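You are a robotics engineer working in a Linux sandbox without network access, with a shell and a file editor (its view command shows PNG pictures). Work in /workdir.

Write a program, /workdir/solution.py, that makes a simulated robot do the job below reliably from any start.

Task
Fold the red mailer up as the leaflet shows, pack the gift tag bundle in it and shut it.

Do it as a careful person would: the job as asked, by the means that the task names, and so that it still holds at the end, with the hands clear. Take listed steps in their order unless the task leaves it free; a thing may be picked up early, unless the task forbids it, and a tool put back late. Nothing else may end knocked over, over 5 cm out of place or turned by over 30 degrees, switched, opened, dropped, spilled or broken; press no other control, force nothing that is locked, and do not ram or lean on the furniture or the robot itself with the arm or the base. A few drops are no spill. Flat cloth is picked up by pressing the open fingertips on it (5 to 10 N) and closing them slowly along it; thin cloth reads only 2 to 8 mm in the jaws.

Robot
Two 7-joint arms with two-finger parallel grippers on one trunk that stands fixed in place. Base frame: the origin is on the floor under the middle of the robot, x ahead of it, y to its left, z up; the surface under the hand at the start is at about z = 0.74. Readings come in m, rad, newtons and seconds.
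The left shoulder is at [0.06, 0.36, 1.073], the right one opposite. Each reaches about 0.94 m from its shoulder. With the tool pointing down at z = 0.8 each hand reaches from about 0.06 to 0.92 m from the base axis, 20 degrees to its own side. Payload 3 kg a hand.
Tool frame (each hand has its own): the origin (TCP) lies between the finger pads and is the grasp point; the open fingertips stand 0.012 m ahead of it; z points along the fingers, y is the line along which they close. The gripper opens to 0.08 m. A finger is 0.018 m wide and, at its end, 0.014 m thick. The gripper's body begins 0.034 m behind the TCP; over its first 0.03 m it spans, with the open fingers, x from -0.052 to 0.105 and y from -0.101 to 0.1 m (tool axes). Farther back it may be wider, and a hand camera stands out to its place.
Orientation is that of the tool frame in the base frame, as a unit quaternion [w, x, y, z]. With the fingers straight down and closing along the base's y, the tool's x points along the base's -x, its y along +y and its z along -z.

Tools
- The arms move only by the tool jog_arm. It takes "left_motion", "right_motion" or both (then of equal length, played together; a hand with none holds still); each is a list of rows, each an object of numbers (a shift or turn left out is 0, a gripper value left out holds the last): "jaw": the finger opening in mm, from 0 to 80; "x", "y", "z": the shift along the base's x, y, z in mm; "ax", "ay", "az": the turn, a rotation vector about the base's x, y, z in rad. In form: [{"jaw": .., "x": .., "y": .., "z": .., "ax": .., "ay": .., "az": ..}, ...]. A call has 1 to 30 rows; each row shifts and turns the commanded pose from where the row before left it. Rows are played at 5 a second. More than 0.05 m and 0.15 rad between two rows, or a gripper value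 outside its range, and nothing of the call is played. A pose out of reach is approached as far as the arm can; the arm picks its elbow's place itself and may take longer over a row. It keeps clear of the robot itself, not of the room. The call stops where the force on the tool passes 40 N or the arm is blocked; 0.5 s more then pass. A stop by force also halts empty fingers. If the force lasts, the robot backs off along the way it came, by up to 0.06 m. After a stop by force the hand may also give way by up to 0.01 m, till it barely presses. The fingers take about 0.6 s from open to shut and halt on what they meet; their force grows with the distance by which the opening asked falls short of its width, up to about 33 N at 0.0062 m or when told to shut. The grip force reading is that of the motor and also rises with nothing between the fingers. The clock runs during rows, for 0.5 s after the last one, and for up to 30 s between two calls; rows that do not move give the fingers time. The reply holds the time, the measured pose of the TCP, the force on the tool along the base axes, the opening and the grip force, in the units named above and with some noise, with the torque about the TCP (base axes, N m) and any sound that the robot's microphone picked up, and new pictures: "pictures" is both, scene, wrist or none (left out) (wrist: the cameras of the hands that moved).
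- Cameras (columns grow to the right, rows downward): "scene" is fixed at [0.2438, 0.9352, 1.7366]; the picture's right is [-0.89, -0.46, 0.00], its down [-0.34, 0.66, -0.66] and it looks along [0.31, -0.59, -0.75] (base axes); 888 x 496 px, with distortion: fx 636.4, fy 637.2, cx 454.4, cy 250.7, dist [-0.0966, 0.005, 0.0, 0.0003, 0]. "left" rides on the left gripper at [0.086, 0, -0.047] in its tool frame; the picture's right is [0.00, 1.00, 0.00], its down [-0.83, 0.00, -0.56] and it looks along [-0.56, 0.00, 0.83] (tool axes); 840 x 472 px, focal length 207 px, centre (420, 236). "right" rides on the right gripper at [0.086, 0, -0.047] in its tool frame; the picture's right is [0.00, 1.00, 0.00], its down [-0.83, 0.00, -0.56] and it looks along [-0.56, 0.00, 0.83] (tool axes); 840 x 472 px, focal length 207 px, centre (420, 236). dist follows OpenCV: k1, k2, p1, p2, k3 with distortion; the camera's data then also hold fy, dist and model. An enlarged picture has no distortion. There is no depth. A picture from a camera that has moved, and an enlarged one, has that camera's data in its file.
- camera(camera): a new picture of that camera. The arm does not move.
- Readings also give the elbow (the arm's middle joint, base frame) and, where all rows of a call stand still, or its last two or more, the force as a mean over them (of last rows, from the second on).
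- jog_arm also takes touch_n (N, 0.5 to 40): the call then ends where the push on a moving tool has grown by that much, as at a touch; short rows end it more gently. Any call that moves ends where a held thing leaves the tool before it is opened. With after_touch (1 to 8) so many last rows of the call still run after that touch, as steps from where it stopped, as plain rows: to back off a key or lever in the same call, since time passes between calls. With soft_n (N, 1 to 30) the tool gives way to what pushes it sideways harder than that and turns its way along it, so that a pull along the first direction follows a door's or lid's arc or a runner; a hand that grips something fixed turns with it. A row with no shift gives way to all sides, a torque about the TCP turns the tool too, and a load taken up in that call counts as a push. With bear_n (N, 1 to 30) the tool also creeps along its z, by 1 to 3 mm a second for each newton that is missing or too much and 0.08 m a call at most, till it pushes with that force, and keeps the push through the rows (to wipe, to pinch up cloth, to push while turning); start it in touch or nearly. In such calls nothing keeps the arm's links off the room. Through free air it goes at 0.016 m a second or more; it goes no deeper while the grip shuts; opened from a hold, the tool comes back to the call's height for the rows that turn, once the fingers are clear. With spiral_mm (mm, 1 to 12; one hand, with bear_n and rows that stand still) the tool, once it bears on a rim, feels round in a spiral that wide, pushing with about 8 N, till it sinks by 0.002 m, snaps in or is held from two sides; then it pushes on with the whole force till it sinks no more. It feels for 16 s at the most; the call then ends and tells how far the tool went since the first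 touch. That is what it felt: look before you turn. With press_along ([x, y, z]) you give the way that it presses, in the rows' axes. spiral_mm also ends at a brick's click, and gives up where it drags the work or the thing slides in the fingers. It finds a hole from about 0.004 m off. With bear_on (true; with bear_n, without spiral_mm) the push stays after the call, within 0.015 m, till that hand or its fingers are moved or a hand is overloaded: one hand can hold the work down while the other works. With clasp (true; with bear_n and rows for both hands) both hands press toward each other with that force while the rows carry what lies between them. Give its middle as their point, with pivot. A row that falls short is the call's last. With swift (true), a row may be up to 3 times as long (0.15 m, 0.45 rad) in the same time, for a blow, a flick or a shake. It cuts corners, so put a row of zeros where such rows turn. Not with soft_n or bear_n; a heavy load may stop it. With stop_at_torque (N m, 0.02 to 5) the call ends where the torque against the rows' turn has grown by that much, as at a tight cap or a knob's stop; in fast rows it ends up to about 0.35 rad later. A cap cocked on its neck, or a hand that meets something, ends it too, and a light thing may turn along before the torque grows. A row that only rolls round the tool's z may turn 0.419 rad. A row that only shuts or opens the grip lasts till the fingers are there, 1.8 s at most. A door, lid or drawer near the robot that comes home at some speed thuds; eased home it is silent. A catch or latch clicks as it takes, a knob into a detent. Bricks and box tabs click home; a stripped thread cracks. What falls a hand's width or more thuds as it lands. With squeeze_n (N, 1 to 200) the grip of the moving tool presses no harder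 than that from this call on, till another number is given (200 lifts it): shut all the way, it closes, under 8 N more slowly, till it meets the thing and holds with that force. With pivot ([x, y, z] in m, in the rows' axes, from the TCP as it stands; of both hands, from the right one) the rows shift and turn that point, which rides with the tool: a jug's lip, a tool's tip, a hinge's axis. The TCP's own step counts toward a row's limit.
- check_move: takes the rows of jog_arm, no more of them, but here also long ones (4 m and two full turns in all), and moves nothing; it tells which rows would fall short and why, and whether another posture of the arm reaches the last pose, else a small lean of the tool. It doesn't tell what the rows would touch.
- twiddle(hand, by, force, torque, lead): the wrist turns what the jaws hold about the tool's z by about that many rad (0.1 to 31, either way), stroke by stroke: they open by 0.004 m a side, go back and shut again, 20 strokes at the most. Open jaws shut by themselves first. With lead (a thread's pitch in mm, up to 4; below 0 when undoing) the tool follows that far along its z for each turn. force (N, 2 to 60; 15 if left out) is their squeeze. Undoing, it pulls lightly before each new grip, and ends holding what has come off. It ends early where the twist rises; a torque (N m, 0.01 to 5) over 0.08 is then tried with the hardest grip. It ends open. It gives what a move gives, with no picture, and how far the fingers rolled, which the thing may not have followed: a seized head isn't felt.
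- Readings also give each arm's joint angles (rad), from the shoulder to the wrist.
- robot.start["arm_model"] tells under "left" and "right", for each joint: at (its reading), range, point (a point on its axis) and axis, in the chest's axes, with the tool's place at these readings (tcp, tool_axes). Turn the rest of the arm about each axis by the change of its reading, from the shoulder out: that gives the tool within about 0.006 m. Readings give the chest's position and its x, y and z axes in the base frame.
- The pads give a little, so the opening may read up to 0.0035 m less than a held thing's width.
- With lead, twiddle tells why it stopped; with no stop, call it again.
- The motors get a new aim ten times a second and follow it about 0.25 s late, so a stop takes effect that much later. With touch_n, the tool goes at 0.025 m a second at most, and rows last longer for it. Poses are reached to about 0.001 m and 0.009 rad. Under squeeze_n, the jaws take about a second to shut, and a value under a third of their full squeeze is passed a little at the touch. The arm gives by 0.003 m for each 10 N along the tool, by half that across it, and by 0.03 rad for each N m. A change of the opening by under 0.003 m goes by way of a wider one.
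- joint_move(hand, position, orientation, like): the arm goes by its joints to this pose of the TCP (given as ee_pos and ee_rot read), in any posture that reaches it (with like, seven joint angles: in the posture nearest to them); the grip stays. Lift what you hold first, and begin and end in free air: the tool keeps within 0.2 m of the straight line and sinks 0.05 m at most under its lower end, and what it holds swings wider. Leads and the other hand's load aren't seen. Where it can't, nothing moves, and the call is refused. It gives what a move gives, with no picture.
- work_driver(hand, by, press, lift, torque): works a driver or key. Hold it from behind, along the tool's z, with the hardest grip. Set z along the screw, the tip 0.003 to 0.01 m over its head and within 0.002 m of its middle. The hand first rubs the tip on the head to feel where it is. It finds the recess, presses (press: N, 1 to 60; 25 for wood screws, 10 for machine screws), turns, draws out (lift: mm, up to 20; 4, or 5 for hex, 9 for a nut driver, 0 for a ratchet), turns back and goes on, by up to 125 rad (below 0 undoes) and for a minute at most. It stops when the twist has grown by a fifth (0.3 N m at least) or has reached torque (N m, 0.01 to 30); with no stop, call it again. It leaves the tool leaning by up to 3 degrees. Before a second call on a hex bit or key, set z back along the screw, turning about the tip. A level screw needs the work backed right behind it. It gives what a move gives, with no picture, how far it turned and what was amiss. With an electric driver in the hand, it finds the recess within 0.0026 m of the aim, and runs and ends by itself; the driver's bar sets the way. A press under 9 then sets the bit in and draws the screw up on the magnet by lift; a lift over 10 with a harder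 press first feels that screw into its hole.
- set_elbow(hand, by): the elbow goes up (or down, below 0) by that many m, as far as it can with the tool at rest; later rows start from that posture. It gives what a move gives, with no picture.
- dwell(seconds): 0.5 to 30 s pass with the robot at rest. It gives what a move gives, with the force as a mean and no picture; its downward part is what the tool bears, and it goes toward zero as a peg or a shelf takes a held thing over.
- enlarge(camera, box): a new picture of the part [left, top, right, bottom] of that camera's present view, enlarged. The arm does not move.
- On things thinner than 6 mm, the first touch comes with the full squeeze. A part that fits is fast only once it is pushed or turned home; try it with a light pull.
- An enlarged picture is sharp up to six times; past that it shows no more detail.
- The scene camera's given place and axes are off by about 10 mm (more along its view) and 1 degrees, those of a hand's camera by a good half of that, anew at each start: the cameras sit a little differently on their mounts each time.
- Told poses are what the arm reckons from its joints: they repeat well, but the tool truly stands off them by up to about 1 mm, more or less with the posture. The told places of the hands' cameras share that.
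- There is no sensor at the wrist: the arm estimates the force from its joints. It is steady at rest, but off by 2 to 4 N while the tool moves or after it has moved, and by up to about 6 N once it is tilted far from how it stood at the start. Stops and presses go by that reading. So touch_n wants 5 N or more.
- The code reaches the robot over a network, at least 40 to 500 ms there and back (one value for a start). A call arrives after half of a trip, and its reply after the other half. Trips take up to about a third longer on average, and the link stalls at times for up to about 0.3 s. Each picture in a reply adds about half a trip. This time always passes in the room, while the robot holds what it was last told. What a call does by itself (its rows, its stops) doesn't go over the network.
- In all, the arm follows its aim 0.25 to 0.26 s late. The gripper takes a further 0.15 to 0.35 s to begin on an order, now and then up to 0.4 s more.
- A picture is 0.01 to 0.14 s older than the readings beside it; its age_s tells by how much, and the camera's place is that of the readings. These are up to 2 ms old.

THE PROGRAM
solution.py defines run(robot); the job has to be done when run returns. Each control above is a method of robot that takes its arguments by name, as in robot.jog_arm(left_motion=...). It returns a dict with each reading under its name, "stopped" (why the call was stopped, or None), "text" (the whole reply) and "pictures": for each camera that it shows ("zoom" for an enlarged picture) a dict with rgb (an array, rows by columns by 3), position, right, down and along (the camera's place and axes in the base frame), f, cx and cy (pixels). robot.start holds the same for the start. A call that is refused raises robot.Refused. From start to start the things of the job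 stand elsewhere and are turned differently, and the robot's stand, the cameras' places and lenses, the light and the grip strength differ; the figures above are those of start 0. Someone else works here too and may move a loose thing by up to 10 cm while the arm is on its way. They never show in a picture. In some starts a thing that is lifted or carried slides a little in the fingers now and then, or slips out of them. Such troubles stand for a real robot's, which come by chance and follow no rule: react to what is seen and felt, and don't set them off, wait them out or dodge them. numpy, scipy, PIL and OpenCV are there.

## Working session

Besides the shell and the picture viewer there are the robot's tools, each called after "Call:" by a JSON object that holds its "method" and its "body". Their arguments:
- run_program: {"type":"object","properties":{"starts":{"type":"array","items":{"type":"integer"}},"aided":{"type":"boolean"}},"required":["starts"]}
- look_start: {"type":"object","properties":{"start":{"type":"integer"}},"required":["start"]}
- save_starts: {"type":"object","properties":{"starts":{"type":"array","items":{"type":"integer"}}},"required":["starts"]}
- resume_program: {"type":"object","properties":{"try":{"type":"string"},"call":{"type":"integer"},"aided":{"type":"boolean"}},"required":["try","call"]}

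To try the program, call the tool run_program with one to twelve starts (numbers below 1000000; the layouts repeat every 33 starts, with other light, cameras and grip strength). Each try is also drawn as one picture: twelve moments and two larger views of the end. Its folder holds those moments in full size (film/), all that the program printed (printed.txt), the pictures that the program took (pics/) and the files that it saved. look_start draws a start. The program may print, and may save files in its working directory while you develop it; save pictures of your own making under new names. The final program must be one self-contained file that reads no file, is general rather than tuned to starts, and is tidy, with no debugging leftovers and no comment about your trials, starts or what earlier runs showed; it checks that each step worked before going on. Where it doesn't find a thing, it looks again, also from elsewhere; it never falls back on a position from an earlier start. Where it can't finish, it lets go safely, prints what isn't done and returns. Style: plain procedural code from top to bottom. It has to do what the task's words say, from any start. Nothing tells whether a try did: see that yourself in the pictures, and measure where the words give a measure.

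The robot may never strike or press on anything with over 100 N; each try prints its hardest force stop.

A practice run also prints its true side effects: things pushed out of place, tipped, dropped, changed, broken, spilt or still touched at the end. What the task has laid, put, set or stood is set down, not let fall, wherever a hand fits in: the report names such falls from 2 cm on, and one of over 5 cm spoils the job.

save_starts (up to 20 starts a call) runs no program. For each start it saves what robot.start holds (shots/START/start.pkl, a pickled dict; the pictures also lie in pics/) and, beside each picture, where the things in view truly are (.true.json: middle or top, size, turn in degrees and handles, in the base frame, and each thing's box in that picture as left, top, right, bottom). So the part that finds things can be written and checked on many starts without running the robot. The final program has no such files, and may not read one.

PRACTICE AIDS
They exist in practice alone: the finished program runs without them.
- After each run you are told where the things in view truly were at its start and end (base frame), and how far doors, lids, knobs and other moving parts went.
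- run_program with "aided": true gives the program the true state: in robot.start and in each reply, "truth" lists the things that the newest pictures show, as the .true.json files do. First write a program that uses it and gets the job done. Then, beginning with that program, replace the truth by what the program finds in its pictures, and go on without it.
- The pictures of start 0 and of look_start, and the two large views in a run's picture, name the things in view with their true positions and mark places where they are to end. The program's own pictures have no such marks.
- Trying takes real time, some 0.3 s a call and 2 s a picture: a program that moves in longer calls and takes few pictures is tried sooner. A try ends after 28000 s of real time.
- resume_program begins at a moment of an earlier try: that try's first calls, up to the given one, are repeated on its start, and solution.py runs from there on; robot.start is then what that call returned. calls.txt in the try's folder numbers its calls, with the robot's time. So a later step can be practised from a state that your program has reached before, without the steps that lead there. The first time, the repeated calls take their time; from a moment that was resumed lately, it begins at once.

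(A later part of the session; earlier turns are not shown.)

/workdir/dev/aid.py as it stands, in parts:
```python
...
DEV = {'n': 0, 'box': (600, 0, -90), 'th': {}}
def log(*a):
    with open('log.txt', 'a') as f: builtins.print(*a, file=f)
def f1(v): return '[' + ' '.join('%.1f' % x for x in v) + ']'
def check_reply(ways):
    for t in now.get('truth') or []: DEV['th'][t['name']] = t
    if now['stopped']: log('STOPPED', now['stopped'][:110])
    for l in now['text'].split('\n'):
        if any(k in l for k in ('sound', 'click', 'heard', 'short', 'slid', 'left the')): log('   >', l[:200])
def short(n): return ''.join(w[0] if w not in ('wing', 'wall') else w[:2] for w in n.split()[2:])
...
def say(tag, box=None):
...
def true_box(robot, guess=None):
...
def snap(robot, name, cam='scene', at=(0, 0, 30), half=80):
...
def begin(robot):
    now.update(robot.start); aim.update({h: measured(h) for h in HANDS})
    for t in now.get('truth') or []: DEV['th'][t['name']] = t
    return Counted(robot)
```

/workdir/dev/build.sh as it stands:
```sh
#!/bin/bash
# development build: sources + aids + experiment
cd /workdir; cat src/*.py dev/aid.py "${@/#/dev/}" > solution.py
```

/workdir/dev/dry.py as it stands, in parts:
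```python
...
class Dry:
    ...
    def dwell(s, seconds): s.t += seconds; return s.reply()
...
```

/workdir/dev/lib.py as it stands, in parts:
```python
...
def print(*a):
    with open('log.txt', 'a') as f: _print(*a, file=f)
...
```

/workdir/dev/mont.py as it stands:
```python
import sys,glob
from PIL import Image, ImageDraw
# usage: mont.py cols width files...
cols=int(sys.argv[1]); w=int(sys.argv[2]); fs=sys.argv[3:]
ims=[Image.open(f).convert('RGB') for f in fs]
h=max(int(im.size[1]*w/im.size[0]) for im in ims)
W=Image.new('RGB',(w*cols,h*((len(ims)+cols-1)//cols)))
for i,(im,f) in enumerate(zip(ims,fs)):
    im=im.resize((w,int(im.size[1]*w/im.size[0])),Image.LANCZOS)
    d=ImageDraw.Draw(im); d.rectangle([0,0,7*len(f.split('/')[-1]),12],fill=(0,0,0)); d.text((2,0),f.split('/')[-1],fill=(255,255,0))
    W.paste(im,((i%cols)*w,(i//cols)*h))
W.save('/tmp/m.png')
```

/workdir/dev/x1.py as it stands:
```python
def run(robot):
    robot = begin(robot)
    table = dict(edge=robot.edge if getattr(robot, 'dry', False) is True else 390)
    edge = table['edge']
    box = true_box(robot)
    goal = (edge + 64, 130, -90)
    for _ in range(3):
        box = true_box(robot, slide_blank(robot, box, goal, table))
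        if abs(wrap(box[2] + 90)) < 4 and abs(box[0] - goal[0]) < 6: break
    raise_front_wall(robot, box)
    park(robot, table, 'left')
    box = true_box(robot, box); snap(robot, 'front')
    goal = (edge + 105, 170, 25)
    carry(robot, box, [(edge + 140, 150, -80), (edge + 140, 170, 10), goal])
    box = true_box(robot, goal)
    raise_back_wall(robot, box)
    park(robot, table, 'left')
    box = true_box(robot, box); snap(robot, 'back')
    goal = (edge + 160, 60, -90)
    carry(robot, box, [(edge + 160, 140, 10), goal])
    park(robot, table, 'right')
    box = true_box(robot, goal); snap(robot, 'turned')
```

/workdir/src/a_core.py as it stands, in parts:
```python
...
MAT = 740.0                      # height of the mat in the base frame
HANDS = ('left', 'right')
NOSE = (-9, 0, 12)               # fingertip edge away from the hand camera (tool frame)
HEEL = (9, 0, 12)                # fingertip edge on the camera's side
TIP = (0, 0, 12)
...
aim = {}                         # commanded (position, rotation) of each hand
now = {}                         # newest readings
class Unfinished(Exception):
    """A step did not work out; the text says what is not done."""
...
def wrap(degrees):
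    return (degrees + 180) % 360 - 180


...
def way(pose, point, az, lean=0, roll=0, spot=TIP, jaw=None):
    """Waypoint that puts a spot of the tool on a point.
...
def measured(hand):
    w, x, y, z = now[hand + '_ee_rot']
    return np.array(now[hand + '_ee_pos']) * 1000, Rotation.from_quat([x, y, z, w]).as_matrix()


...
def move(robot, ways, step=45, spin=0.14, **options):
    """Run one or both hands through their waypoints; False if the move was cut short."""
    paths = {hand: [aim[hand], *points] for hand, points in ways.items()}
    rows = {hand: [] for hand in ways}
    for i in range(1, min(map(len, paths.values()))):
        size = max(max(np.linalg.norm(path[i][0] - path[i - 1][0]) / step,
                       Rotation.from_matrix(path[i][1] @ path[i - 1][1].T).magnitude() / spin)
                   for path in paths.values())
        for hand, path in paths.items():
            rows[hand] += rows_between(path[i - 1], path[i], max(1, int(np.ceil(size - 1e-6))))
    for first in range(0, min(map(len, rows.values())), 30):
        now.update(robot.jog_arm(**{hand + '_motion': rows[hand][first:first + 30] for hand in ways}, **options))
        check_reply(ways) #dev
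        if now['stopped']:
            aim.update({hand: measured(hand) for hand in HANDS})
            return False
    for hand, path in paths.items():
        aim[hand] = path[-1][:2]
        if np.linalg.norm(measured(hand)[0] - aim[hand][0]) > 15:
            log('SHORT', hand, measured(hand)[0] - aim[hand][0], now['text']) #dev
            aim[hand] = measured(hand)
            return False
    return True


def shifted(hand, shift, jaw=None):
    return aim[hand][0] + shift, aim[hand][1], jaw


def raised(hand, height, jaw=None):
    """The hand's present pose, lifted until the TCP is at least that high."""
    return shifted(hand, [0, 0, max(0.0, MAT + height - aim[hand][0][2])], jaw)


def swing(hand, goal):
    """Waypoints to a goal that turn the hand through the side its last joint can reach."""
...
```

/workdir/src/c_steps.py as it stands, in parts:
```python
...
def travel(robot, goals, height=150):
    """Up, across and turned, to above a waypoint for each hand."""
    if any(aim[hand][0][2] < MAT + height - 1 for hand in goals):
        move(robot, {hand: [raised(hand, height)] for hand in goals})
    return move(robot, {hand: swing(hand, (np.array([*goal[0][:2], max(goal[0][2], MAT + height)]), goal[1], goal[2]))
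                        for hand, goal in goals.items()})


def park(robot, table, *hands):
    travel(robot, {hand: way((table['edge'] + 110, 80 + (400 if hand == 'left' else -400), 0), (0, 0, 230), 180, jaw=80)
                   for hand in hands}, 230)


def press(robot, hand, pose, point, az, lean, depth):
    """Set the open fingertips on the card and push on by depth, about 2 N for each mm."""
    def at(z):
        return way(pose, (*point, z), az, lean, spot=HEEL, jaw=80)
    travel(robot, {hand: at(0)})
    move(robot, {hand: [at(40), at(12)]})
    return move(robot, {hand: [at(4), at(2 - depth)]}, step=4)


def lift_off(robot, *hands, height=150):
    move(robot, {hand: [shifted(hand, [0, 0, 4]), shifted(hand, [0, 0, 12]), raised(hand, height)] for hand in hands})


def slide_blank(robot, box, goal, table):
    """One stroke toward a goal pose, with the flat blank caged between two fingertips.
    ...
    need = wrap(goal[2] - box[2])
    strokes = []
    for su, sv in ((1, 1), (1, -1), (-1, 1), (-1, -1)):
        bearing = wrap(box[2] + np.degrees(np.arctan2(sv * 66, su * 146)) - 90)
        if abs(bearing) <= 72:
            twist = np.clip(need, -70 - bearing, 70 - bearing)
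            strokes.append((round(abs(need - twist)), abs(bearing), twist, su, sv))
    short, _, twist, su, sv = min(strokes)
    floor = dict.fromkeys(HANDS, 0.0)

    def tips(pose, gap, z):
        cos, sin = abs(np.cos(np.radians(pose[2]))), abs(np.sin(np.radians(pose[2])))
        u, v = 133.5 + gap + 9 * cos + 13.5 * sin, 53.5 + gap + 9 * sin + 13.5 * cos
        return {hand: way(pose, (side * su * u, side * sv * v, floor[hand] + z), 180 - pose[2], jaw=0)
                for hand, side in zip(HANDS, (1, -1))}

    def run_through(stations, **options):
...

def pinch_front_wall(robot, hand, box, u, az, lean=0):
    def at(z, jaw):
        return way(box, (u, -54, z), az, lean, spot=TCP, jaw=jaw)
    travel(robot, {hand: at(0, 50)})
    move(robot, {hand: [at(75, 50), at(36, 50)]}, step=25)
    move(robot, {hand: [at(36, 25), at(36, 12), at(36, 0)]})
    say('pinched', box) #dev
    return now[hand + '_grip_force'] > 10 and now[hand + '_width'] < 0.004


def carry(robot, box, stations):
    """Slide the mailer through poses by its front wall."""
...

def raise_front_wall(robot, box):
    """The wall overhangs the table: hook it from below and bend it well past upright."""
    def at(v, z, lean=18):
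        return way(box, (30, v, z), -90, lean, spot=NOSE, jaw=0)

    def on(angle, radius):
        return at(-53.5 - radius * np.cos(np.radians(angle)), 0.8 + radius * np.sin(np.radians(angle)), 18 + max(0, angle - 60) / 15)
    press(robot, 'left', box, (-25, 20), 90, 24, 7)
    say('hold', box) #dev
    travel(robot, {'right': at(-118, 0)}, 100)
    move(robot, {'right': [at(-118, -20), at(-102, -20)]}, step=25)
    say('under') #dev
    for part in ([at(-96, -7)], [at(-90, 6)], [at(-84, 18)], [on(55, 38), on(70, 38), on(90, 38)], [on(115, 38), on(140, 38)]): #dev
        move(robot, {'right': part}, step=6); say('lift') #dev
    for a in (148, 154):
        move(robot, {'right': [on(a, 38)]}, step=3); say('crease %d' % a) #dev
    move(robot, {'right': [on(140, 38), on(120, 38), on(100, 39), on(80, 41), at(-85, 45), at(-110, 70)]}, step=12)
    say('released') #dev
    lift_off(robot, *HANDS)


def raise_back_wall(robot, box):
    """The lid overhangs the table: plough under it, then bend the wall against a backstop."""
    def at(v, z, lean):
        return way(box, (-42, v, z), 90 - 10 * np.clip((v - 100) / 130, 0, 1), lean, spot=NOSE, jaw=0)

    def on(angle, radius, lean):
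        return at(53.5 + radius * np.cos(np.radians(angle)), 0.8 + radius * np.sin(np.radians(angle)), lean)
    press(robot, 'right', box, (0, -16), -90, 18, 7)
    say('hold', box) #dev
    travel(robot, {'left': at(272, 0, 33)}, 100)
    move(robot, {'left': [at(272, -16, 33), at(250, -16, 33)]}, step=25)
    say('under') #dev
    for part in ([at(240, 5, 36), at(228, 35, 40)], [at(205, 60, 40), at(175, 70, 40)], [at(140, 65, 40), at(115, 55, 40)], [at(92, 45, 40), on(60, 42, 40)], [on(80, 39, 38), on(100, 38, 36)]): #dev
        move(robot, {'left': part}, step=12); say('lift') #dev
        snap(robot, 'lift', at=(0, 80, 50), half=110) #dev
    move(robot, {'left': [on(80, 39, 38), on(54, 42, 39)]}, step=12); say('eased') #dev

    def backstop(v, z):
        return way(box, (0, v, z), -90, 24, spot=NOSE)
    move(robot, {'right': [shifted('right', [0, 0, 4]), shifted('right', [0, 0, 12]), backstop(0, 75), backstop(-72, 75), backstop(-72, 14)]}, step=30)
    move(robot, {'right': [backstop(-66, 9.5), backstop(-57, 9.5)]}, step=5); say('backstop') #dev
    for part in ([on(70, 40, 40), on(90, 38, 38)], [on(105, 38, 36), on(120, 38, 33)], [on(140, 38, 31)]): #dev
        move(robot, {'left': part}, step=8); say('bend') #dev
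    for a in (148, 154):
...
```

```bash
cd /workdir; python - <<'E'
s=open('src/c_steps.py').read()
a=s.index("    floor = dict.fromkeys(HANDS, 0.0)"); b=s.index("def pinch_front_wall")
s=s[:a]+'''    level = dict.fromkeys(HANDS, 0.0)

    def tips(pose, gap, z=0):
        cos, sin = abs(np.cos(np.radians(pose[2]))), abs(np.sin(np.radians(pose[2])))
        u, v = 133.5 + gap + 9 * cos + 13.5 * sin, 53.5 + gap + 9 * sin + 13.5 * cos
        return {hand: way(pose, (side * su * u, side * sv * v, level[hand] + z), 180 - pose[2], jaw=0)
                for hand, side in zip(HANDS, (1, -1))}

    def run_through(stations, **options):
        return move(robot, {hand: [station[hand] for station in stations] for hand in HANDS}, **options)

    def heights():
        return np.array([measured(hand)[0][2] - 12 - MAT for hand in HANDS])

    def hover(pose, gap):
        if not run_through([tips(pose, gap, 0)], step=6):
            return False
        for hand, height in zip(HANDS, heights() - floor):
            level[hand] += 0.7 - height + 0.3 * (height < 0.15)
        log('  hover', heights() - floor, f1(level.values())) #dev
        return True
    travel(robot, tips(box, 12))
    run_through([tips(box, 12, 30), tips(box, 12, 8)])
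    run_through([tips(box, 12, 2), tips(box, 12, -1.5)], step=3)
    say('touch', box) #dev
    floor = heights()
    level.update(zip(HANDS, floor + 1.5))
    middle = np.array([table['edge'] + 160, goal[1], box[2] + twist / 2])
    end = np.array([*(middle if short else goal)[:2], box[2] + twist])
    course = [np.array(box), middle, np.array([*middle[:2], end[2]]), end] if abs(twist) > 10 else [np.array(box), end]
    stations = [(box, gap) for gap in (12, 9, 5, 1.5)]
    for start, stop in zip(course, course[1:]):
        count = int((np.linalg.norm((stop - start)[:2]) + 2.8 * abs(stop[2] - start[2])) // 30) + 1
        stations += [(pose, 1.5) for pose in np.linspace(start, stop, count + 1)[1:]]
    for pose, gap in stations:
        if max(floor) > 1.5 or not hover(pose, gap):
            break
        box = tuple(pose)
    say('slid', box) #dev
    run_through([tips(box, 3, 3), tips(box, 8, 10)])
    lift_off(robot, *HANDS)
    return box


'''+s[b:]
open('src/c_steps.py','w').write(s)
s=open('src/a_core.py').read()
s=s.replace("log('SHORT', hand, measured(hand)[0] - aim[hand][0], now['text'])","log('SHORT', hand, measured(hand)[0] - aim[hand][0])")
open('src/a_core.py','w').write(s)
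s=open('dev/aid.py').read()
s=s.replace("if now['stopped']: log('STOPPED', now['stopped'][:110])","if now['stopped']: log('STOPPED', now['stopped'][:60])")
s=s.replace("    for l in now['text'].split('\\n'):","    for l in sorted(set(now['text'].split('\\n'))):").replace("log('   >', l[:200])","log('   >', l[:130])")
s+='''def need(cond, what):
    if not cond: log('ABORT', what); raise SystemExit(what)
def near(a, b, d=8, t=5): return np.hypot(a[0] - b[0], a[1] - b[1]) < d and abs(wrap(a[2] - b[2])) < t
'''
s=s.replace("raise SystemExit(what)","raise Unfinished(what)")
open('dev/aid.py','w').write(s)
s=open('dev/x1.py').read()
s=s.replace("def run(robot):","def run(robot):\n    try: job(robot)\n    except Unfinished as e: print(e)\ndef job(robot):")
s=s.replace("    raise_front_wall(robot, box)","    need(near(box, goal), 'slide')\n    raise_front_wall(robot, box)")
s=s.replace("    raise_back_wall(robot, box)","    need(near(box, goal), 'carry')\n    raise_back_wall(robot, box)")
open('dev/x1.py','w').write(s)
E
dev/build.sh x1.py; python -c "
import sys; sys.path.insert(0,'dev'); import dry; dry.go(390,(595,52,-17))" | grep -v hover
```

```text
---- 390 (595, 52, -17)
!! under: joint=0.09(l j4)
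!! pinched: joint=0.08(l j4)
t=145
```

Call:
{"method": "run_program", "body": {"starts": [15], "aided": true}}

```text
start 15: the program ran to its end; ended at 161 s after 104 calls; force stops 1, the hardest at 40 N; side effects: none; picture: runs/022_start15/film.png
truly, at the start (base frame, m): red mailer middle [0.595, 0.052, 0.741], turned -17.0 degrees; gift tag bundle middle [0.664, -0.204, 0.751], turned 82.0 degrees; red mailer inside top [0.596, 0.056, 0.742], turned -17.0 degrees; red mailer lid middle [0.64, 0.201, 0.741], turned to -0.0 degrees (shut 90.0, open 0.0); red mailer back wall middle [0.618, 0.127, 0.741], turned to -0.0 degrees (shut 90.0, open 0.0); red mailer left lid wing middle [0.549, 0.231, 0.741], turned to 0.0 degrees (shut 90.0, open 0.0); red mailer left back ear middle [0.515, 0.156, 0.741], turned to 0.0 degrees (shut 90.0, open 0.0); red mailer tuck flap middle [0.662, 0.272, 0.741], turned to -0.0 degrees (shut 90.0, open 0.0); red mailer right lid wing middle [0.733, 0.175, 0.741], turned to 0.0 degrees (shut 90.0, open 0.0); red mailer right back ear middle [0.719, 0.094, 0.741], turned to 0.0 degrees (shut 90.0, open 0.0); red mailer left outer wall middle [0.489, 0.084, 0.741], turned to -0.0 degrees (shut 90.0, open 0.0); red mailer left wall top middle [0.463, 0.092, 0.741], turned to 0.0 degrees (shut 90.0, open 0.0); red mailer left inner wall middle [0.437, 0.1, 0.741], turned to 0.0 degrees (shut 90.0, open 0.0); red mailer right outer wall middle [0.701, 0.02, 0.741], turned to -0.0 degrees (shut 90.0, open 0.0); red mailer front wall middle [0.572, -0.023, 0.741], turned to 0.0 degrees (shut 90.0, open 0.0); red mailer right wall top middle [0.727, 0.012, 0.741], turned to 0.0 degrees (shut 90.0, open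 0.0)
truly, at the end (base frame, m): red mailer middle [0.551, 0.06, 0.741], turned -90.0 degrees; gift tag bundle middle [0.664, -0.204, 0.751], turned 82.0 degrees; red mailer inside top [0.555, 0.06, 0.742], turned -90.0 degrees; red mailer right inner wall middle [0.551, -0.105, 0.742], turned to 0.0 degrees (shut 90.0, open 0.0); red mailer right wall top middle [0.551, -0.078, 0.742], turned to 0.0 degrees (shut 90.0, open 0.0); red mailer right front ear middle [0.49, -0.046, 0.763], turned to -7.1 degrees (shut 90.0, open 0.0); brush tree middle [0.612, 0.735, 0.78], turned -90.0 degrees; red mailer left inner wall middle [0.55, 0.226, 0.741], turned to -0.0 degrees (shut 90.0, open 0.0); red mailer right outer wall middle [0.551, -0.051, 0.741], turned to 0.5 degrees (shut 90.0, open 0.0); reindeer hind leg middle [0.602, -0.59, 0.754], turned -90.0 degrees; red mailer left wall top middle [0.55, 0.199, 0.741], turned to -0.0 degrees (shut 90.0, open 0.0); brush tree middle [0.697, 0.725, 0.78], turned -90.0 degrees; red mailer left front ear middle [0.49, 0.167, 0.763], turned to -7.1 degrees (shut 90.0, open 0.0); red mailer right back ear middle [0.628, -0.046, 0.741], turned to 0.7 degrees (shut 90.0, open 0.0); red mailer left outer wall middle [0.55, 0.171, 0.741], turned to 0.0 degrees (shut 90.0, open 0.0); reindeer foreleg middle [0.602, -0.647, 0.754], turned -90.0 degrees
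truly, parts that move: red mailer lid turns from 90 (shut) to 0 (open) degrees: -0 at the start, -0.1 to 28.9 on the way, 8 at the end; red mailer back wall turns from 90 (shut) to 0 (open) degrees: -0 at the start, -0.7 to 13.4 on the way, -0.7 at the end; red mailer left lid wing turns from 90 (shut) to 0 (open) degrees: 0 at the start, 0 to 0.4 on the way, 0.4 at the end; red mailer left back ear turns from 90 (shut) to 0 (open) degrees: 0 at the start, 0 to 1.2 on the way, 0.9 at the end; red mailer tuck flap turns from 90 (shut) to 0 (open) degrees: -0 at the start, -0 to 53.3 on the way, 25.6 at the end; red mailer right lid wing turns from 90 (shut) to 0 (open) degrees: 0 at the start, 0 to 0.1 on the way, 0.1 at the end; red mailer right back ear turns from 90 (shut) to 0 (open) degrees: 0 at the start, 0 to 0.8 on the way, 0.7 at the end; red mailer left outer wall turns from 90 (shut) to 0 (open) degrees: -0 at the start, -0 to 0.4 on the way, 0 at the end
```

```bash
cd /workdir; d=$(ls -d runs/*|tail -1); cat $d/log.txt | cut -c1-200
```

```text
true box [595.0 52.0 -17.1] 
touch #4 t=6 L[-158.0 80.7 0.3] f[-2 3 5] w0.0 R[158.1 -80.7 0.1] f[2 -1 3] w0.0 |  [0.0 0.0 1.0] y0 t0
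  hover [1.9 0.9] [0.6 1.4]
  hover [0.5 0.6] [0.8 1.5]
  hover [0.7 0.6] [0.8 1.6]
  hover [0.8 1.2] [0.7 1.1]
  hover [0.7 0.5] [0.7 1.3]
  hover [0.7 1.3] [0.7 0.7]
  hover [0.6 0.7] [0.8 0.7]
  hover [0.8 1. ] [0.7 0.4]
  hover [0.7 1. ] [0.7 0.1]
  hover [1.  0.1] [0.4 1.0]
  hover [0.3 0.4] [0.8 1.3]
  hover [0.2 1.2] [1.3 0.8]
  hover [0.9 1.1] [1.1 0.4]
  hover [1.1 0.6] [0.7 0.5]
  hover [1.1 0. ] [0.3 1.5]
  hover [0.3 0.8] [0.7 1.4]
  hover [0.5 1.1] [0.9 1.0]
  hover [0.9 0.1] [0.7 1.9]
  hover [0.9 1.1] [0.5 1.5]
slid #23 t=32 L[-149.1 64.8 1.2] f[-4 2 1] w0.0 R[148.7 -64.9 1.2] f[3 -0 -1] w0.0 | lbe=1 [-1.0 -6.0 1.0] y1 t0
true box [447.4 131.0 -89.0] off [-6.6 1.0 1.0]
touch #29 t=40 L[-159.8 75.0 0.4] f[-3 0 6] w0.0 R[158.8 -75.0 -1.6] f[0 1 -0] w0.0 | lbe=1 [-0.0 -0.4 1.0] y-0 t0
  hover [1.7 1.7] [0.9 -1.1]
  hover [0.6 0. ] [1.0 -0.1]
  hover [0.8 1.7] [0.9 -1.1]
  hover [0.8 0.4] [0.8 -0.8]
  hover [0.5 0.7] [1.0 -0.8]
slid #34 t=44 L[-149.1 64.2 0.9] f[-2 -2 -0] w0.0 R[148.2 -64.2 -0.9] f[2 -0 0] w0.0 |  [-1.0 -5.0 1.0] y2 t0
true box [449.4 130.6 -88.3] off [-4.6 0.6 1.7]
hold #40 t=56 L[-24.7 11.5 5.2] f[-4 -7 22] R[153.3 -70.9 138.0] f[0 0 -2] w0.0 |  [-0.4 -0.4 1.0] y0 t0
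under #42 t=59 L[-24.5 11.7 5.2] f[-3 -7 22] R[29.5 -111.2 -22.7] f[1 1 -0] w0.0 |  [0.6 -0.4 1.0] y0 t0
lift #43 t=60 L[-24.4 12.5 5.3] f[-3 -5 20] R[29.8 -106.7 -10.3] f[3 -3 -2] w0.0 | fwa=6 [0.6 0.6 1.0] y0 t0
lift #44 t=62 L[-24.3 14.0 5.4] f[-2 -2 18] R[30.0 -101.9 2.6] f[4 -5 -2] w0.0 | fwa=21 [0.7 2.6 1.0] y0 t0
lift #45 t=63 L[-24.3 14.1 5.4] f[-2 -2 18] R[29.2 -94.5 15.2] f[3 -3 -2] w0.0 | fwa=39 [0.7 2.6 1.0] y0 t0
lift #46 t=65 L[-24.2 14.1 5.4] f[-1 -2 18] R[29.0 -62.9 35.4] f[2 -1 -2] w0.0 | fwa=86 [0.7 2.6 1.0] y0 t0
lift #47 t=67 L[-24.2 14.1 5.4] f[-2 -1 18] R[29.2 -33.6 21.9] f[1 -2 3] w0.0 | fwa=138 lfe=-1 rfe=-1 [0.7 2.6 1.0] y0 t0
crease 148 #48 t=68 L[-24.2 14.1 5.4] f[-2 -1 18] R[29.0 -31.2 18.9] f[2 -4 5] w0.0 | fwa=144 lfe=-10 rfe=-10 [0.7 2.6 1.0] y0 t0
crease 154 #49 t=69 L[-24.2 14.2 5.4] f[-1 -1 18] R[29.1 -29.7 16.7] f[3 -4 7] w0.0 | fwa=148 lfe=-22 rfe=-22 [0.7 2.6 1.0] y0 t0
released #50 t=72 L[-24.2 14.2 5.4] f[-2 -1 18] R[29.1 -119.4 66.4] f[1 1 -2] w0.0 | fwa=79 lfe=-7 rfe=-7 [0.7 2.6 1.0] y0 t0
true box [451.4 130.2 -88.4] off [2.0 -0.4 -0.0]
pinched #59 t=88 R[33.8 -53.9 24.0] f[-1 2 1] w1.8 | fwa=90 lfe=-7 rfe=-7 [0.2 -0.4 1.0] y0 t0
carried #60 t=93 R[36.2 -53.7 24.4] f[1 -1 2] w1.4 | fwa=90 lfe=-7 rfe=-7 [2.2 0.1 1.0] y0 t0
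true box [496.6 171.2 24.9] off [1.6 1.2 -0.1]
hold #66 t=102 R[1.5 -6.5 4.7] f[-7 -3 14] | fwa=79 lfe=-7 rfe=-7 [0.3 -0.3 1.0] y0 t0
under #68 t=107 L[-42.5 258.0 -20.3] f[0 2 1] w0.0 R[1.8 -6.5 4.7] f[-3 -2 13] | fwa=79 lfe=-7 rfe=-7 [0.7 0.6 1.0] y0 t0
STOPPED stopped in row 3 (right hand): the force on the tool passed 
lift #69 t=108 L[-42.9 253.6 -7.7] f[-1 3 0] w0.0 R[1.1 -6.5 5.1] f[-1 -1 -1] | fwa=79 l=1 lfe=-7 rfe=-7 [1.3 -3.0 1.0] y0 t0
lift #71 t=112 L[-41.4 182.3 63.3] f[1 4 0] w0.0 R[1.9 -7.3 5.3] f[-0 -2 2] | bwa=13 fwa=90 l=13 lfe=-7 rfe=-7 tf=4 [9.7 -48.8 1.0] y3 t0
lift #73 t=114 L[-42.2 123.1 48.6] f[3 6 3] w0.0 R[2.0 -7.6 5.4] f[-0 -3 2] | bwa=2 fwa=133 l=29 lfe=-7 rfe=-7 tf=6 [16.3 -91.6 1.0] y4 t0
lift #75 t=116 L[-40.8 84.8 31.5] f[2 12 3] w0.0 R[1.5 -9.6 6.2] f[-2 -7 6] | fwa=79 l=21 tf=33 [11.0 -122.2 1.0] y2 t0
lift #77 t=118 L[-40.5 66.3 33.7] f[-0 32 6] w0.0 R[4.6 -16.8 10.3] f[-2 -21 14] | fwa=78 l=22 tf=36 [14.1 -139.1 1.0] y3 t0
eased #79 t=120 L[-42.4 85.4 28.0] f[1 1 0] w0.0 R[2.8 -7.6 8.4] f[0 -4 8] | fwa=78 l=18 tf=30 [10.3 -130.7 1.0] y2 t0
backstop #81 t=124 L[-41.9 85.6 28.4] f[0 1 -0] w0.0 R[0.4 -66.2 5.8] f[-1 -2 3] | bwa=3 fwa=63 l=18 lfe=-7 tf=18 [8.1 -133.0 1.0] y0 t0
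bend #82 t=125 L[-41.6 61.4 33.4] f[1 4 0] w0.0 R[0.3 -66.3 5.5] f[-2 -2 2] | fwa=63 l=23 lfe=-7 tf=26 [6.8 -147.8 1.0] y0 t0
bend #83 t=127 L[-41.8 42.6 28.1] f[1 6 1] w0.0 R[0.2 -66.4 5.5] f[-2 -3 1] | fwa=64 l=21 tf=28 [7.5 -172.4 1.0] y0 t0
bend #84 t=128 L[-42.2 33.5 20.5] f[1 9 3] w0.0 R[0.4 -67.1 5.6] f[-1 -3 -0] | fwa=64 l=15 tf=46 [7.7 -179.1 1.0] y0 t0
crease 148 #85 t=129 L[-41.2 30.7 16.7] f[1 9 3] w0.0 R[1.0 -67.6 6.5] f[-1 -3 2] | fwa=64 l=12 tf=52 [6.9 -183.1 1.0] y0 t0
crease 154 #86 t=130 L[-41.3 29.0 13.3] f[1 8 2] w0.0 R[0.9 -67.5 6.7] f[-1 -5 4] | fwa=64 l=10 tf=53 [7.9 -185.8 1.0] y0 t0
released #88 t=134 L[-42.3 137.4 54.1] f[-1 -0 -1] w0.0 R[0.5 -65.8 5.7] f[-0 0 1] | fwa=64 l=7 tf=26 [7.8 -183.6 11.0] y0 t6
true box [583.8 6.0 26.2] off [87.2 -165.2 1.3]
pinched #97 t=148 L[134.9 463.1 229.0] f[-0 1 1] R[35.6 -54.2 24.7] f[0 1 3] w1.8 | fwa=90 l=8 lfe=-7 rfe=-7 [0.2 -0.1 1.0] y-0 t0
carried #98 t=153 L[-420.9 -49.8 229.1] f[-1 -0 1] R[35.4 -53.2 24.7] f[2 0 -1] w1.8 | fwa=90 l=8 lfe=-7 rfe=-7 [0.0 0.0 1.0] y0 t0
true box [550.7 60.3 -89.7] off [0.7 0.3 0.3]
```

```bash
cd /workdir; sed -n 58,67p runs/022_start15/calls.txt | cut -c1-110; python - <<'E'
s=open('src/c_steps.py').read()
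a=s.index("    press(robot, 'right', box, (0, -16), -90, 18, 7)"); b=s.index("    move(robot, {'left': [on(80, 39, 38), on(54, 42, 39)]}")
s=s[:a]+'''    press(robot, 'right', box, (0, -16), -90, 18, 9)
    say('hold', box) #dev
    travel(robot, {'left': at(272, 0, 45)}, 100)
    move(robot, {'left': [at(272, 20, 45), at(272, -8, 45), at(258, -8, 45)]}, step=25)
    move(robot, {'left': [at(249, -8, 45), at(244, 4, 45), at(240, 20, 45)]}, step=4)
    say('under') #dev
    for part in ([at(228, 45, 45), at(205, 65, 45)], [at(175, 75, 45), at(140, 68, 45)], [at(115, 56, 43), at(92, 46, 40)], [on(60, 42, 39)], [on(80, 39, 38), on(100, 38, 36)]): #dev
        need(move(robot, {'left': part}, step=10), 'lift'); say('lift') #dev
        snap(robot, 'lift', at=(0, 80, 50), half=110) #dev
'''+s[b:]
s=s.replace("53.5 + gap + 9 * sin","51.5 + gap + 9 * sin").replace("for a in (148, 154):","for a in (150, 156, 162):")
open('src/c_steps.py','w').write(s)
E
cat > dev/x1.py <<'E'
def run(robot):
    try: job(robot)
    except Unfinished as e: print(e)
def job(robot):
    robot = begin(robot); DEV['calls'] = FROM
    table = dict(edge=robot.edge if getattr(robot, 'dry', False) is True else 390)
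    edge = table['edge']
    box = true_box(robot)
    if 'slide' in STAGES:
        goal = (edge + 64, 130, -90)
        for _ in range(3):
            box = true_box(robot, slide_blank(robot, box, goal, table))
            if near(box, goal): break
        need(near(box, goal), 'slide')
    if 'front' in STAGES:
        raise_front_wall(robot, box)
        park(robot, table, 'left')
        box = true_box(robot, box); snap(robot, 'front')
        goal = (edge + 105, 170, 25)
        carry(robot, box, [(edge + 140, 150, -80), (edge + 140, 170, 10), goal])
        box = true_box(robot, goal)
        need(near(box, goal), 'carry')
    if 'back' in STAGES:
        raise_back_wall(robot, box)
        park(robot, table, 'left')
        box = true_box(robot, box); snap(robot, 'back')
        goal = (edge + 160, 60, -90)
        carry(robot, box, [(edge + 160, 140, 10), goal])
        park(robot, table, 'right')
        box = true_box(robot, goal); snap(robot, 'turned'); say('end')
E
cat > dev/build.sh <<'E'
#!/bin/bash
# development build: sources + aids + experiment;  build.sh x1.py FROM stage stage ...
cd /workdir; x=$1; from=$2; shift; shift
(cat src/*.py dev/aid.py; echo "FROM = $from"; echo "STAGES = '$*'.split()"; cat dev/$x) > solution.py
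E
dev/build.sh x1.py 62 back; python -c "
import sys; sys.path.insert(0,'dev'); import dry; dry.go(390,(495,170,25))"
```

```text
58 86.2 s jog_arm
59 87.7 s jog_arm
60 93.0 s jog_arm
61 94.4 s jog_arm
62 96.0 s jog_arm
63 96.2 s camera
64 99.3 s jog_arm
65 100.8 s jog_arm
66 102.5 s jog_arm
67 105.5 s jog_arm
---- 390 (495, 170, 25)
!! hold: arms=0(body/grip)
!! under: arms=0(body/l6) table=6(l body/table)
!! pinched: joint=0.08(l j4)
t=67
```

Call:
{"method": "resume_program", "body": {"try": "022_start15", "call": 62, "aided": true}}

```text
start 15: the program ran to its end; ended at 112 s after 8 calls; force stops 1, the hardest at 40 N; side effects: tag mailer is still touched; tag mailer flap is still touched; picture: runs/023_start15/film.png
truly, at the start (base frame, m): red mailer middle [0.595, 0.052, 0.741], turned -17.0 degrees; gift tag bundle middle [0.664, -0.204, 0.751], turned 82.0 degrees; red mailer inside top [0.596, 0.056, 0.742], turned -17.0 degrees; red mailer lid middle [0.64, 0.201, 0.741], turned to -0.0 degrees (shut 90.0, open 0.0); red mailer back wall middle [0.618, 0.127, 0.741], turned to -0.0 degrees (shut 90.0, open 0.0); red mailer left lid wing middle [0.549, 0.231, 0.741], turned to 0.0 degrees (shut 90.0, open 0.0); red mailer left back ear middle [0.515, 0.156, 0.741], turned to 0.0 degrees (shut 90.0, open 0.0); red mailer tuck flap middle [0.662, 0.272, 0.741], turned to -0.0 degrees (shut 90.0, open 0.0); red mailer right lid wing middle [0.733, 0.175, 0.741], turned to 0.0 degrees (shut 90.0, open 0.0); red mailer right back ear middle [0.719, 0.094, 0.741], turned to 0.0 degrees (shut 90.0, open 0.0); red mailer left outer wall middle [0.489, 0.084, 0.741], turned to -0.0 degrees (shut 90.0, open 0.0); red mailer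 left wall top middle [0.463, 0.092, 0.741], turned to 0.0 degrees (shut 90.0, open 0.0); red mailer left inner wall middle [0.437, 0.1, 0.741], turned to 0.0 degrees (shut 90.0, open 0.0); red mailer right outer wall middle [0.701, 0.02, 0.741], turned to -0.0 degrees (shut 90.0, open 0.0); red mailer front wall middle [0.572, -0.023, 0.741], turned to 0.0 degrees (shut 90.0, open 0.0); red mailer right wall top middle [0.727, 0.012, 0.741], turned to 0.0 degrees (shut 90.0, open 0.0)
truly, at the end (base frame, m): red mailer middle [0.5, 0.168, 0.742], turned 25.0 degrees; gift tag bundle middle [0.664, -0.204, 0.751], turned 82.0 degrees; red mailer inside top [0.498, 0.171, 0.743], turned 25.0 degrees; red mailer tuck flap middle [0.405, 0.369, 0.79], turned to 3.1 degrees (shut 90.0, open 0.0); red mailer front wall middle [0.525, 0.115, 0.765], turned to 78.6 degrees (shut 90.0, open 0.0); red mailer back wall middle [0.467, 0.238, 0.746], turned to 8.8 degrees (shut 90.0, open 0.0); red mailer lid middle [0.435, 0.306, 0.766], turned to 8.3 degrees (shut 90.0, open 0.0); red mailer right outer wall middle [0.6, 0.215, 0.742], turned to 0.0 degrees (shut 90.0, open 0.0); red mailer left outer wall middle [0.4, 0.12, 0.742], turned to 0.0 degrees (shut 90.0, open 0.0); red mailer left lid wing middle [0.347, 0.267, 0.767], turned to 0.4 degrees (shut 90.0, open 0.0); red mailer right front ear middle [0.622, 0.158, 0.763], turned to -7.3 degrees (shut 90.0, open 0.0); red mailer left front ear middle [0.43, 0.067, 0.763], turned to -7.3 degrees (shut 90.0, open 0.0); red mailer right back ear middle [0.564, 0.282, 0.746], turned to 0.3 degrees (shut 90.0, open 0.0); red mailer left back ear middle [0.371, 0.191, 0.746], turned to 0.8 degrees (shut 90.0, open 0.0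); red mailer right wall top middle [0.625, 0.227, 0.742], turned to 0.0 degrees (shut 90.0, open 0.0); red mailer left wall top middle [0.375, 0.109, 0.742], turned to -0.0 degrees (shut 90.0, open 0.0)
truly, parts that move: red mailer lid turns from 90 (shut) to 0 (open) degrees: -0 at the start, -0.1 to 8.3 on the way, 8.3 at the end; red mailer back wall turns from 90 (shut) to 0 (open) degrees: -0 at the start, -0.1 to 8.8 on the way, 8.8 at the end; red mailer left lid wing turns from 90 (shut) to 0 (open) degrees: 0 at the start, 0 to 0.4 on the way, 0.4 at the end; red mailer left back ear turns from 90 (shut) to 0 (open) degrees: 0 at the start, 0 to 1.2 on the way, 0.8 at the end; red mailer tuck flap turns from 90 (shut) to 0 (open) degrees: -0 at the start, -0 to 3.1 on the way, 3.1 at the end; red mailer right lid wing turns from 90 (shut) to 0 (open) degrees: 0 at the start, 0 to 0 on the way, 0 at the end; red mailer right back ear turns from 90 (shut) to 0 (open) degrees: 0 at the start, 0 to 0.3 on the way, 0.3 at the end; red mailer left outer wall turns from 90 (shut) to 0 (open) degrees: -0 at the start, -0 to 0.4 on the way, 0 at the end
lift
```

```bash
cd /workdir; d=$(ls -d runs/*|tail -1); cat $d/log.txt | cut -c1-200; python dev/mont.py 3 520 $d/0*.png
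```

```text
true box [496.6 171.2 24.9] 
hold #66 t=102 R[0.9 -6.3 4.6] f[-5 -3 15] | fwa=79 lfe=-7 rfe=-7 [0.3 -0.3 1.0] y0 t0
under #69 t=111 L[-41.6 247.4 14.5] f[1 1 0] w0.0 R[1.1 -6.2 4.6] f[-3 -2 14] | bwa=5 fwa=79 l=5 lfe=-7 rfe=-7 [0.3 -0.3 1.0] y0 t0
STOPPED stopped in row 5 (right hand): the force on the tool passed 
ABORT liftTraceback (most recent call last):
  File "/workdir/dev/mont.py", line 5, in <module>
    ims=[Image.open(f).convert('RGB') for f in fs]
         ~~~~~~~~~~^^^
    fp = builtins.open(filename, "rb")
FileNotFoundError: [Errno 2] No such file or directory: 'runs/023_start15/0*.png'
```

View /tmp/m.png

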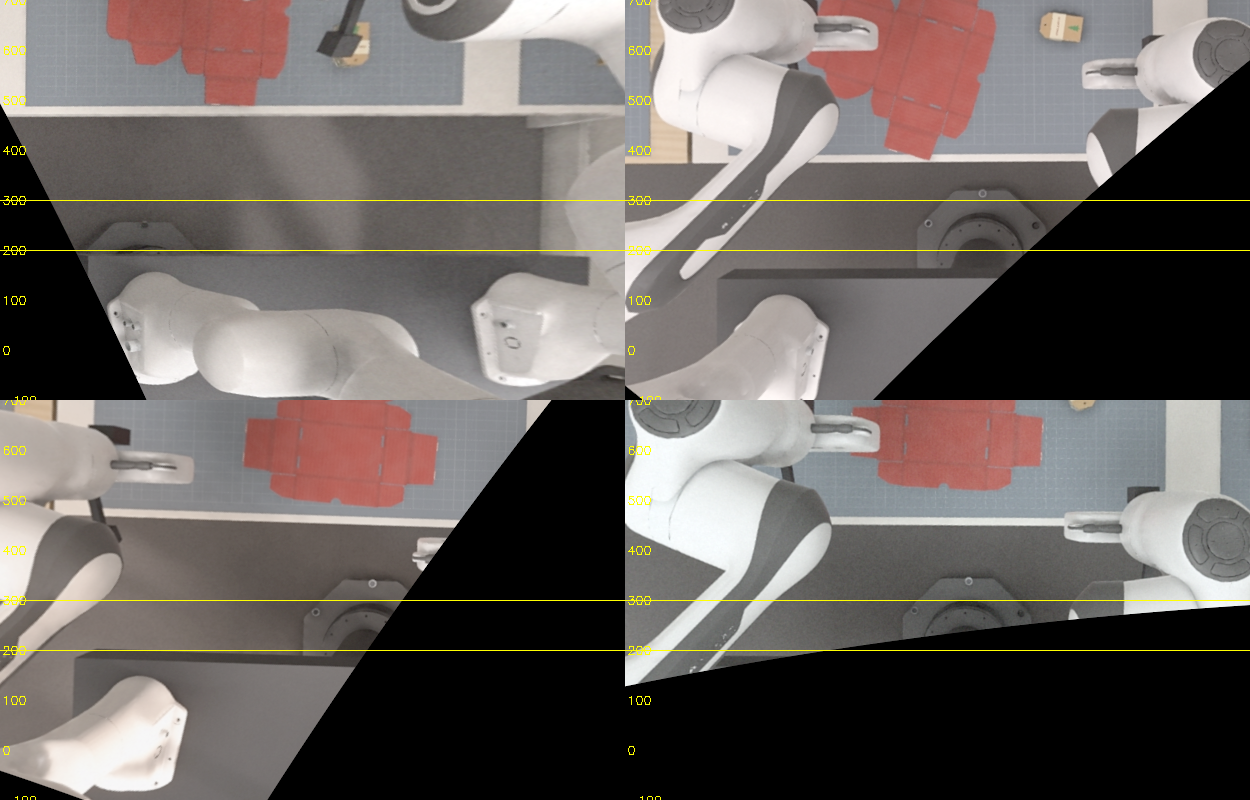

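```bash
cd /workdir; ls runs/023_start15/film | tail -5; cat > dev/x2.py <<'E'
def run(robot):
    robot = begin(robot)
    log(measured('left')[0], now['text'])
    DEV['box'] = (500, 168, 25); say('now')
    snap(robot, 'a', at=(-42, 240, 50), half=35)
    snap(robot, 'b', 'left', at=(-42, 240, 50), half=60)
    move(robot, {'left': [shifted('left', [-20, 42, 10])]})
    lift_off(robot, 'left', 'right')
    # right camera looks at the left finger from the side
    move(robot, {'left': swing('left', way((560, 100, 0), (0, 0, 150), 90, jaw=0)), 'right': swing('right', way((400, 100, 0), (0, 0, 160), 180, 35, jaw=80))})
    DEV['box'] = (560, 100, 0)
    snap(robot, 'c', 'right', at=(0, 0, 175), half=40)
    snap(robot, 'd', at=(0, 0, 175), half=25)
E
dev/build.sh x2.py 0
```

```text
07_72s.png
08_86s.png
09_96s.png
10_102s.png
11_112s.png
```

Call:
{"method": "resume_program", "body": {"try": "023_start15", "call": 70, "aided": true}}

```text
start 15: the program ran to its end; ended at 121 s after 8 calls; force stops 1, the hardest at 40 N; side effects: none; picture: runs/024_start15/film.png
truly, at the start (base frame, m): red mailer middle [0.595, 0.052, 0.741], turned -17.0 degrees; gift tag bundle middle [0.664, -0.204, 0.751], turned 82.0 degrees; red mailer inside top [0.596, 0.056, 0.742], turned -17.0 degrees; red mailer lid middle [0.64, 0.201, 0.741], turned to -0.0 degrees (shut 90.0, open 0.0); red mailer back wall middle [0.618, 0.127, 0.741], turned to -0.0 degrees (shut 90.0, open 0.0); red mailer left lid wing middle [0.549, 0.231, 0.741], turned to 0.0 degrees (shut 90.0, open 0.0); red mailer left back ear middle [0.515, 0.156, 0.741], turned to 0.0 degrees (shut 90.0, open 0.0); red mailer tuck flap middle [0.662, 0.272, 0.741], turned to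 -0.0 degrees (shut 90.0, open 0.0); red mailer right lid wing middle [0.733, 0.175, 0.741], turned to 0.0 degrees (shut 90.0, open 0.0); red mailer right back ear middle [0.719, 0.094, 0.741], turned to 0.0 degrees (shut 90.0, open 0.0); red mailer left outer wall middle [0.489, 0.084, 0.741], turned to -0.0 degrees (shut 90.0, open 0.0); red mailer left wall top middle [0.463, 0.092, 0.741], turned to 0.0 degrees (shut 90.0, open 0.0); red mailer left inner wall middle [0.437, 0.1, 0.741], turned to 0.0 degrees (shut 90.0, open 0.0); red mailer right outer wall middle [0.701, 0.02, 0.741], turned to -0.0 degrees (shut 90.0, open 0.0); red mailer front wall middle [0.572, -0.023, 0.741], turned to 0.0 degrees (shut 90.0, open 0.0); red mailer right wall top middle [0.727, 0.012, 0.741], turned to 0.0 degrees (shut 90.0, open 0.0)
truly, at the end (base frame, m): red mailer middle [0.5, 0.168, 0.741], turned 25.0 degrees; gift tag bundle middle [0.664, -0.204, 0.751], turned 82.0 degrees; red mailer inside top [0.498, 0.171, 0.742], turned 25.0 degrees; red mailer front wall middle [0.525, 0.115, 0.765], turned to 78.5 degrees (shut 90.0, open 0.0); red mailer left front ear middle [0.43, 0.067, 0.763], turned to -7.3 degrees (shut 90.0, open 0.0); red mailer right front ear middle [0.622, 0.158, 0.763], turned to -7.3 degrees (shut 90.0, open 0.0); red mailer left wall top middle [0.375, 0.109, 0.741], turned to -0.0 degrees (shut 90.0, open 0.0); red mailer left outer wall middle [0.4, 0.12, 0.741], turned to 0.0 degrees (shut 90.0, open 0.0); red mailer left inner wall middle [0.351, 0.097, 0.741], turned to -0.0 degrees (shut 90.0, open 0.0); red mailer left back ear middle [0.371, 0.192, 0.741], turned to 0.8 degrees (shut 90.0, open 0.0); red mailer right outer wall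 middle [0.6, 0.215, 0.741], turned to 0.0 degrees (shut 90.0, open 0.0); red mailer right wall top middle [0.625, 0.227, 0.741], turned to 0.0 degrees (shut 90.0, open 0.0); red mailer back wall middle [0.466, 0.239, 0.741], turned to -0.0 degrees (shut 90.0, open 0.0); red mailer right inner wall middle [0.649, 0.238, 0.741], turned to 0.0 degrees (shut 90.0, open 0.0); red mailer left lid wing middle [0.346, 0.269, 0.741], turned to 0.4 degrees (shut 90.0, open 0.0); red mailer right back ear middle [0.564, 0.283, 0.741], turned to 0.3 degrees (shut 90.0, open 0.0)
truly, parts that move: red mailer lid turns from 90 (shut) to 0 (open) degrees: -0 at the start, -0 to 8.3 on the way, 0.2 at the end; red mailer back wall turns from 90 (shut) to 0 (open) degrees: -0 at the start, -0 to 8.7 on the way, -0 at the end; red mailer left lid wing turns from 90 (shut) to 0 (open) degrees: 0 at the start, 0 to 0.4 on the way, 0.4 at the end; red mailer left back ear turns from 90 (shut) to 0 (open) degrees: 0 at the start, 0 to 0.9 on the way, 0.8 at the end; red mailer tuck flap turns from 90 (shut) to 0 (open) degrees: -0 at the start, -0 to 3.1 on the way, 1 at the end; red mailer right lid wing turns from 90 (shut) to 0 (open) degrees: 0 at the start, 0 to 0 on the way, 0 at the end; red mailer right back ear turns from 90 (shut) to 0 (open) degrees: 0 at the start, 0 to 0.3 on the way, 0.3 at the end; red mailer left outer wall turns from 90 (shut) to 0 (open) degrees: -0 at the start, -0 to 0.2 on the way, 0 at the end
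```

```bash
cd /workdir; d=$(ls -d runs/*|tail -1); tail -3 $d/log.txt | cut -c1-200; python dev/mont.py 2 700 $d/0*.png
```

```text
stops so far: 1, the hardest at 40 N
stopped in row 5 (right hand): the force on the tool passed its limit at 40 N (the readings are from after the stop); the commanded pose is now the measured one
now #0 t=112 L[-42.0 241.4 40.4] f[1 1 1] w0.0 R[-0.0 -3.0 5.4] f[-1 -1 2] | bwa=9 fwa=79 l=8 lfe=-7 rfe=-7 tf=3 [-0.4 -0.9 2.0] y0 t1
```

View /tmp/m.png

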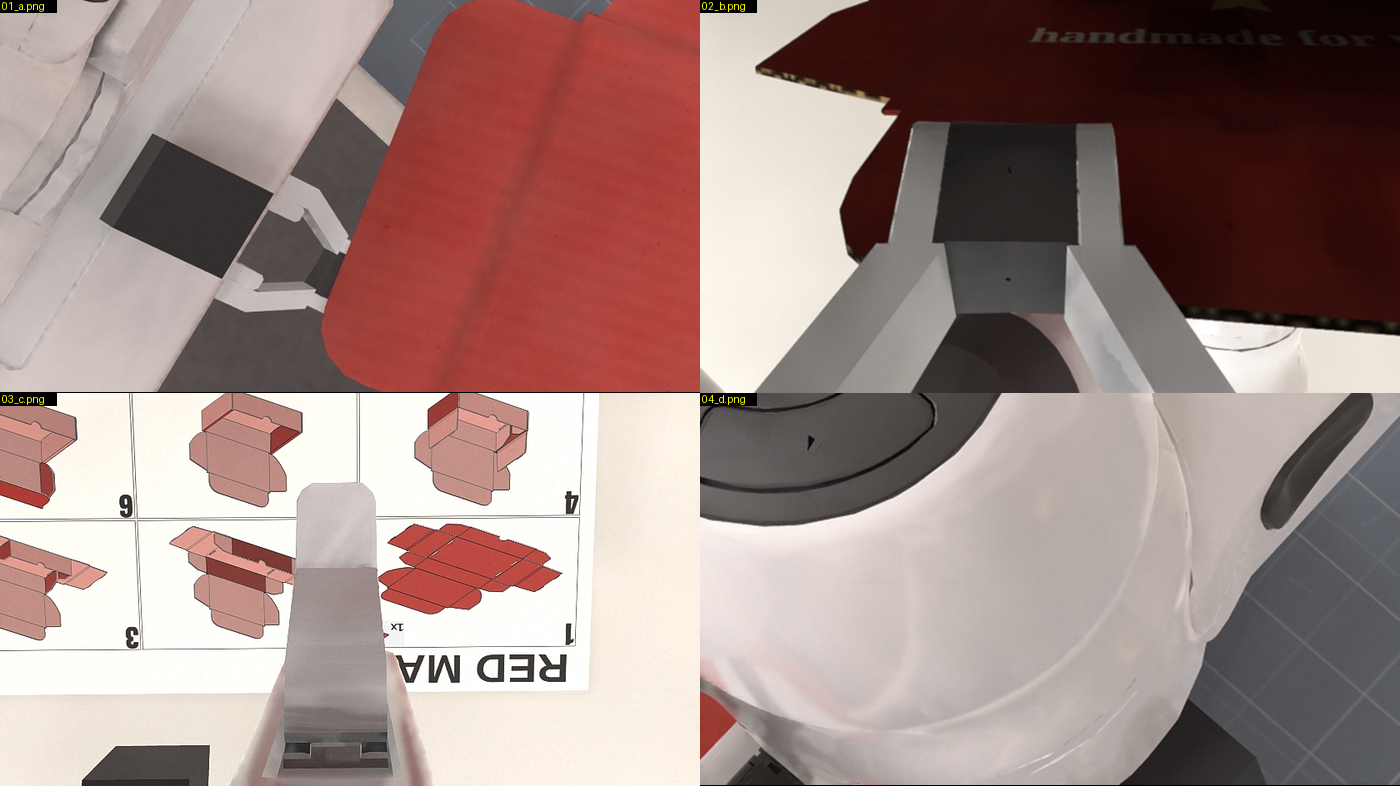

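```bash
cd /workdir; python - <<'E'
s=open('src/c_steps.py').read()
a=s.index("def press("); b=s.index("def lift_off")
s=s[:a]+'''def bear_down(hand, depth, ratio=0.3):
    """Waypoint that pushes down by depth, about 2 N for each mm, without skidding outward."""
    inward = np.array(SHOULDER[hand]) - aim[hand][0][:2]
    return shifted(hand, depth * np.array([*(ratio * inward / np.linalg.norm(inward)), -1]))


def press(robot, hand, pose, point, az, lean, depth):
    """Set the open fingertips on the card and push on."""
    def at(z):
        return way(pose, (*point, z), az, lean, spot=HEEL, jaw=80)
    travel(robot, {hand: at(0)})
    move(robot, {hand: [at(40), at(10)]})
    move(robot, {hand: [at(4), at(1)]}, step=4)
    return move(robot, {hand: [bear_down(hand, depth)]}, step=3)


'''+s[b:]
a=s.index("    move(robot, {'left': [at(249, -8, 45), at(244, 4, 45)"); b=s.index("        need(move(robot, {'left': part}, step=10)")
s=s[:a]+'''    move(robot, {'left': [at(250, -8, 45), at(246, 4, 45), at(244, 25, 45)]}, step=4)
    say('under') #dev
    for part in ([at(239, 46, 45), at(231, 66, 45), at(221, 85, 45), at(210, 102, 45)], [at(195, 117, 45), at(175, 130, 45), at(150, 138, 45)], [at(125, 140, 45), at(102, 136, 45)], [at(90, 105, 45), at(83, 70, 43)], [at(77, 42, 40), on(65, 40, 39)], [on(80, 39, 38), on(100, 38, 36)]): #dev
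'''+s[b:]
open('src/c_steps.py','w').write(s)
s=open('src/a_core.py').read()
s=s.replace("HANDS = ('left', 'right')\n","HANDS = ('left', 'right')\nSHOULDER = {'left': (60, 360), 'right': (60, -360)}\n")
open('src/a_core.py','w').write(s)
s=open('dev/x1.py').read()
s=s.replace("    if 'back' in STAGES:","""    if 'presstest' in STAGES:
        for ratio in (0, 0.15, 0.3, 0.45):
            press(robot, 'right', box, (0, -16), -90, 18, 0.01); say('touch')
            move(robot, {'right': [bear_down('right', 8, ratio)]}, step=3); now.update(robot.dwell(seconds=0.6)); say('ratio %.2f' % ratio)
            move(robot, {'right': [bear_down('right', -8, ratio), raised('right', 150)]})
        box = true_box(robot)
    if 'back' in STAGES:""")
open('dev/x1.py','w').write(s)
E
dev/build.sh x1.py 62 presstest back
```

```text
(no output)
```

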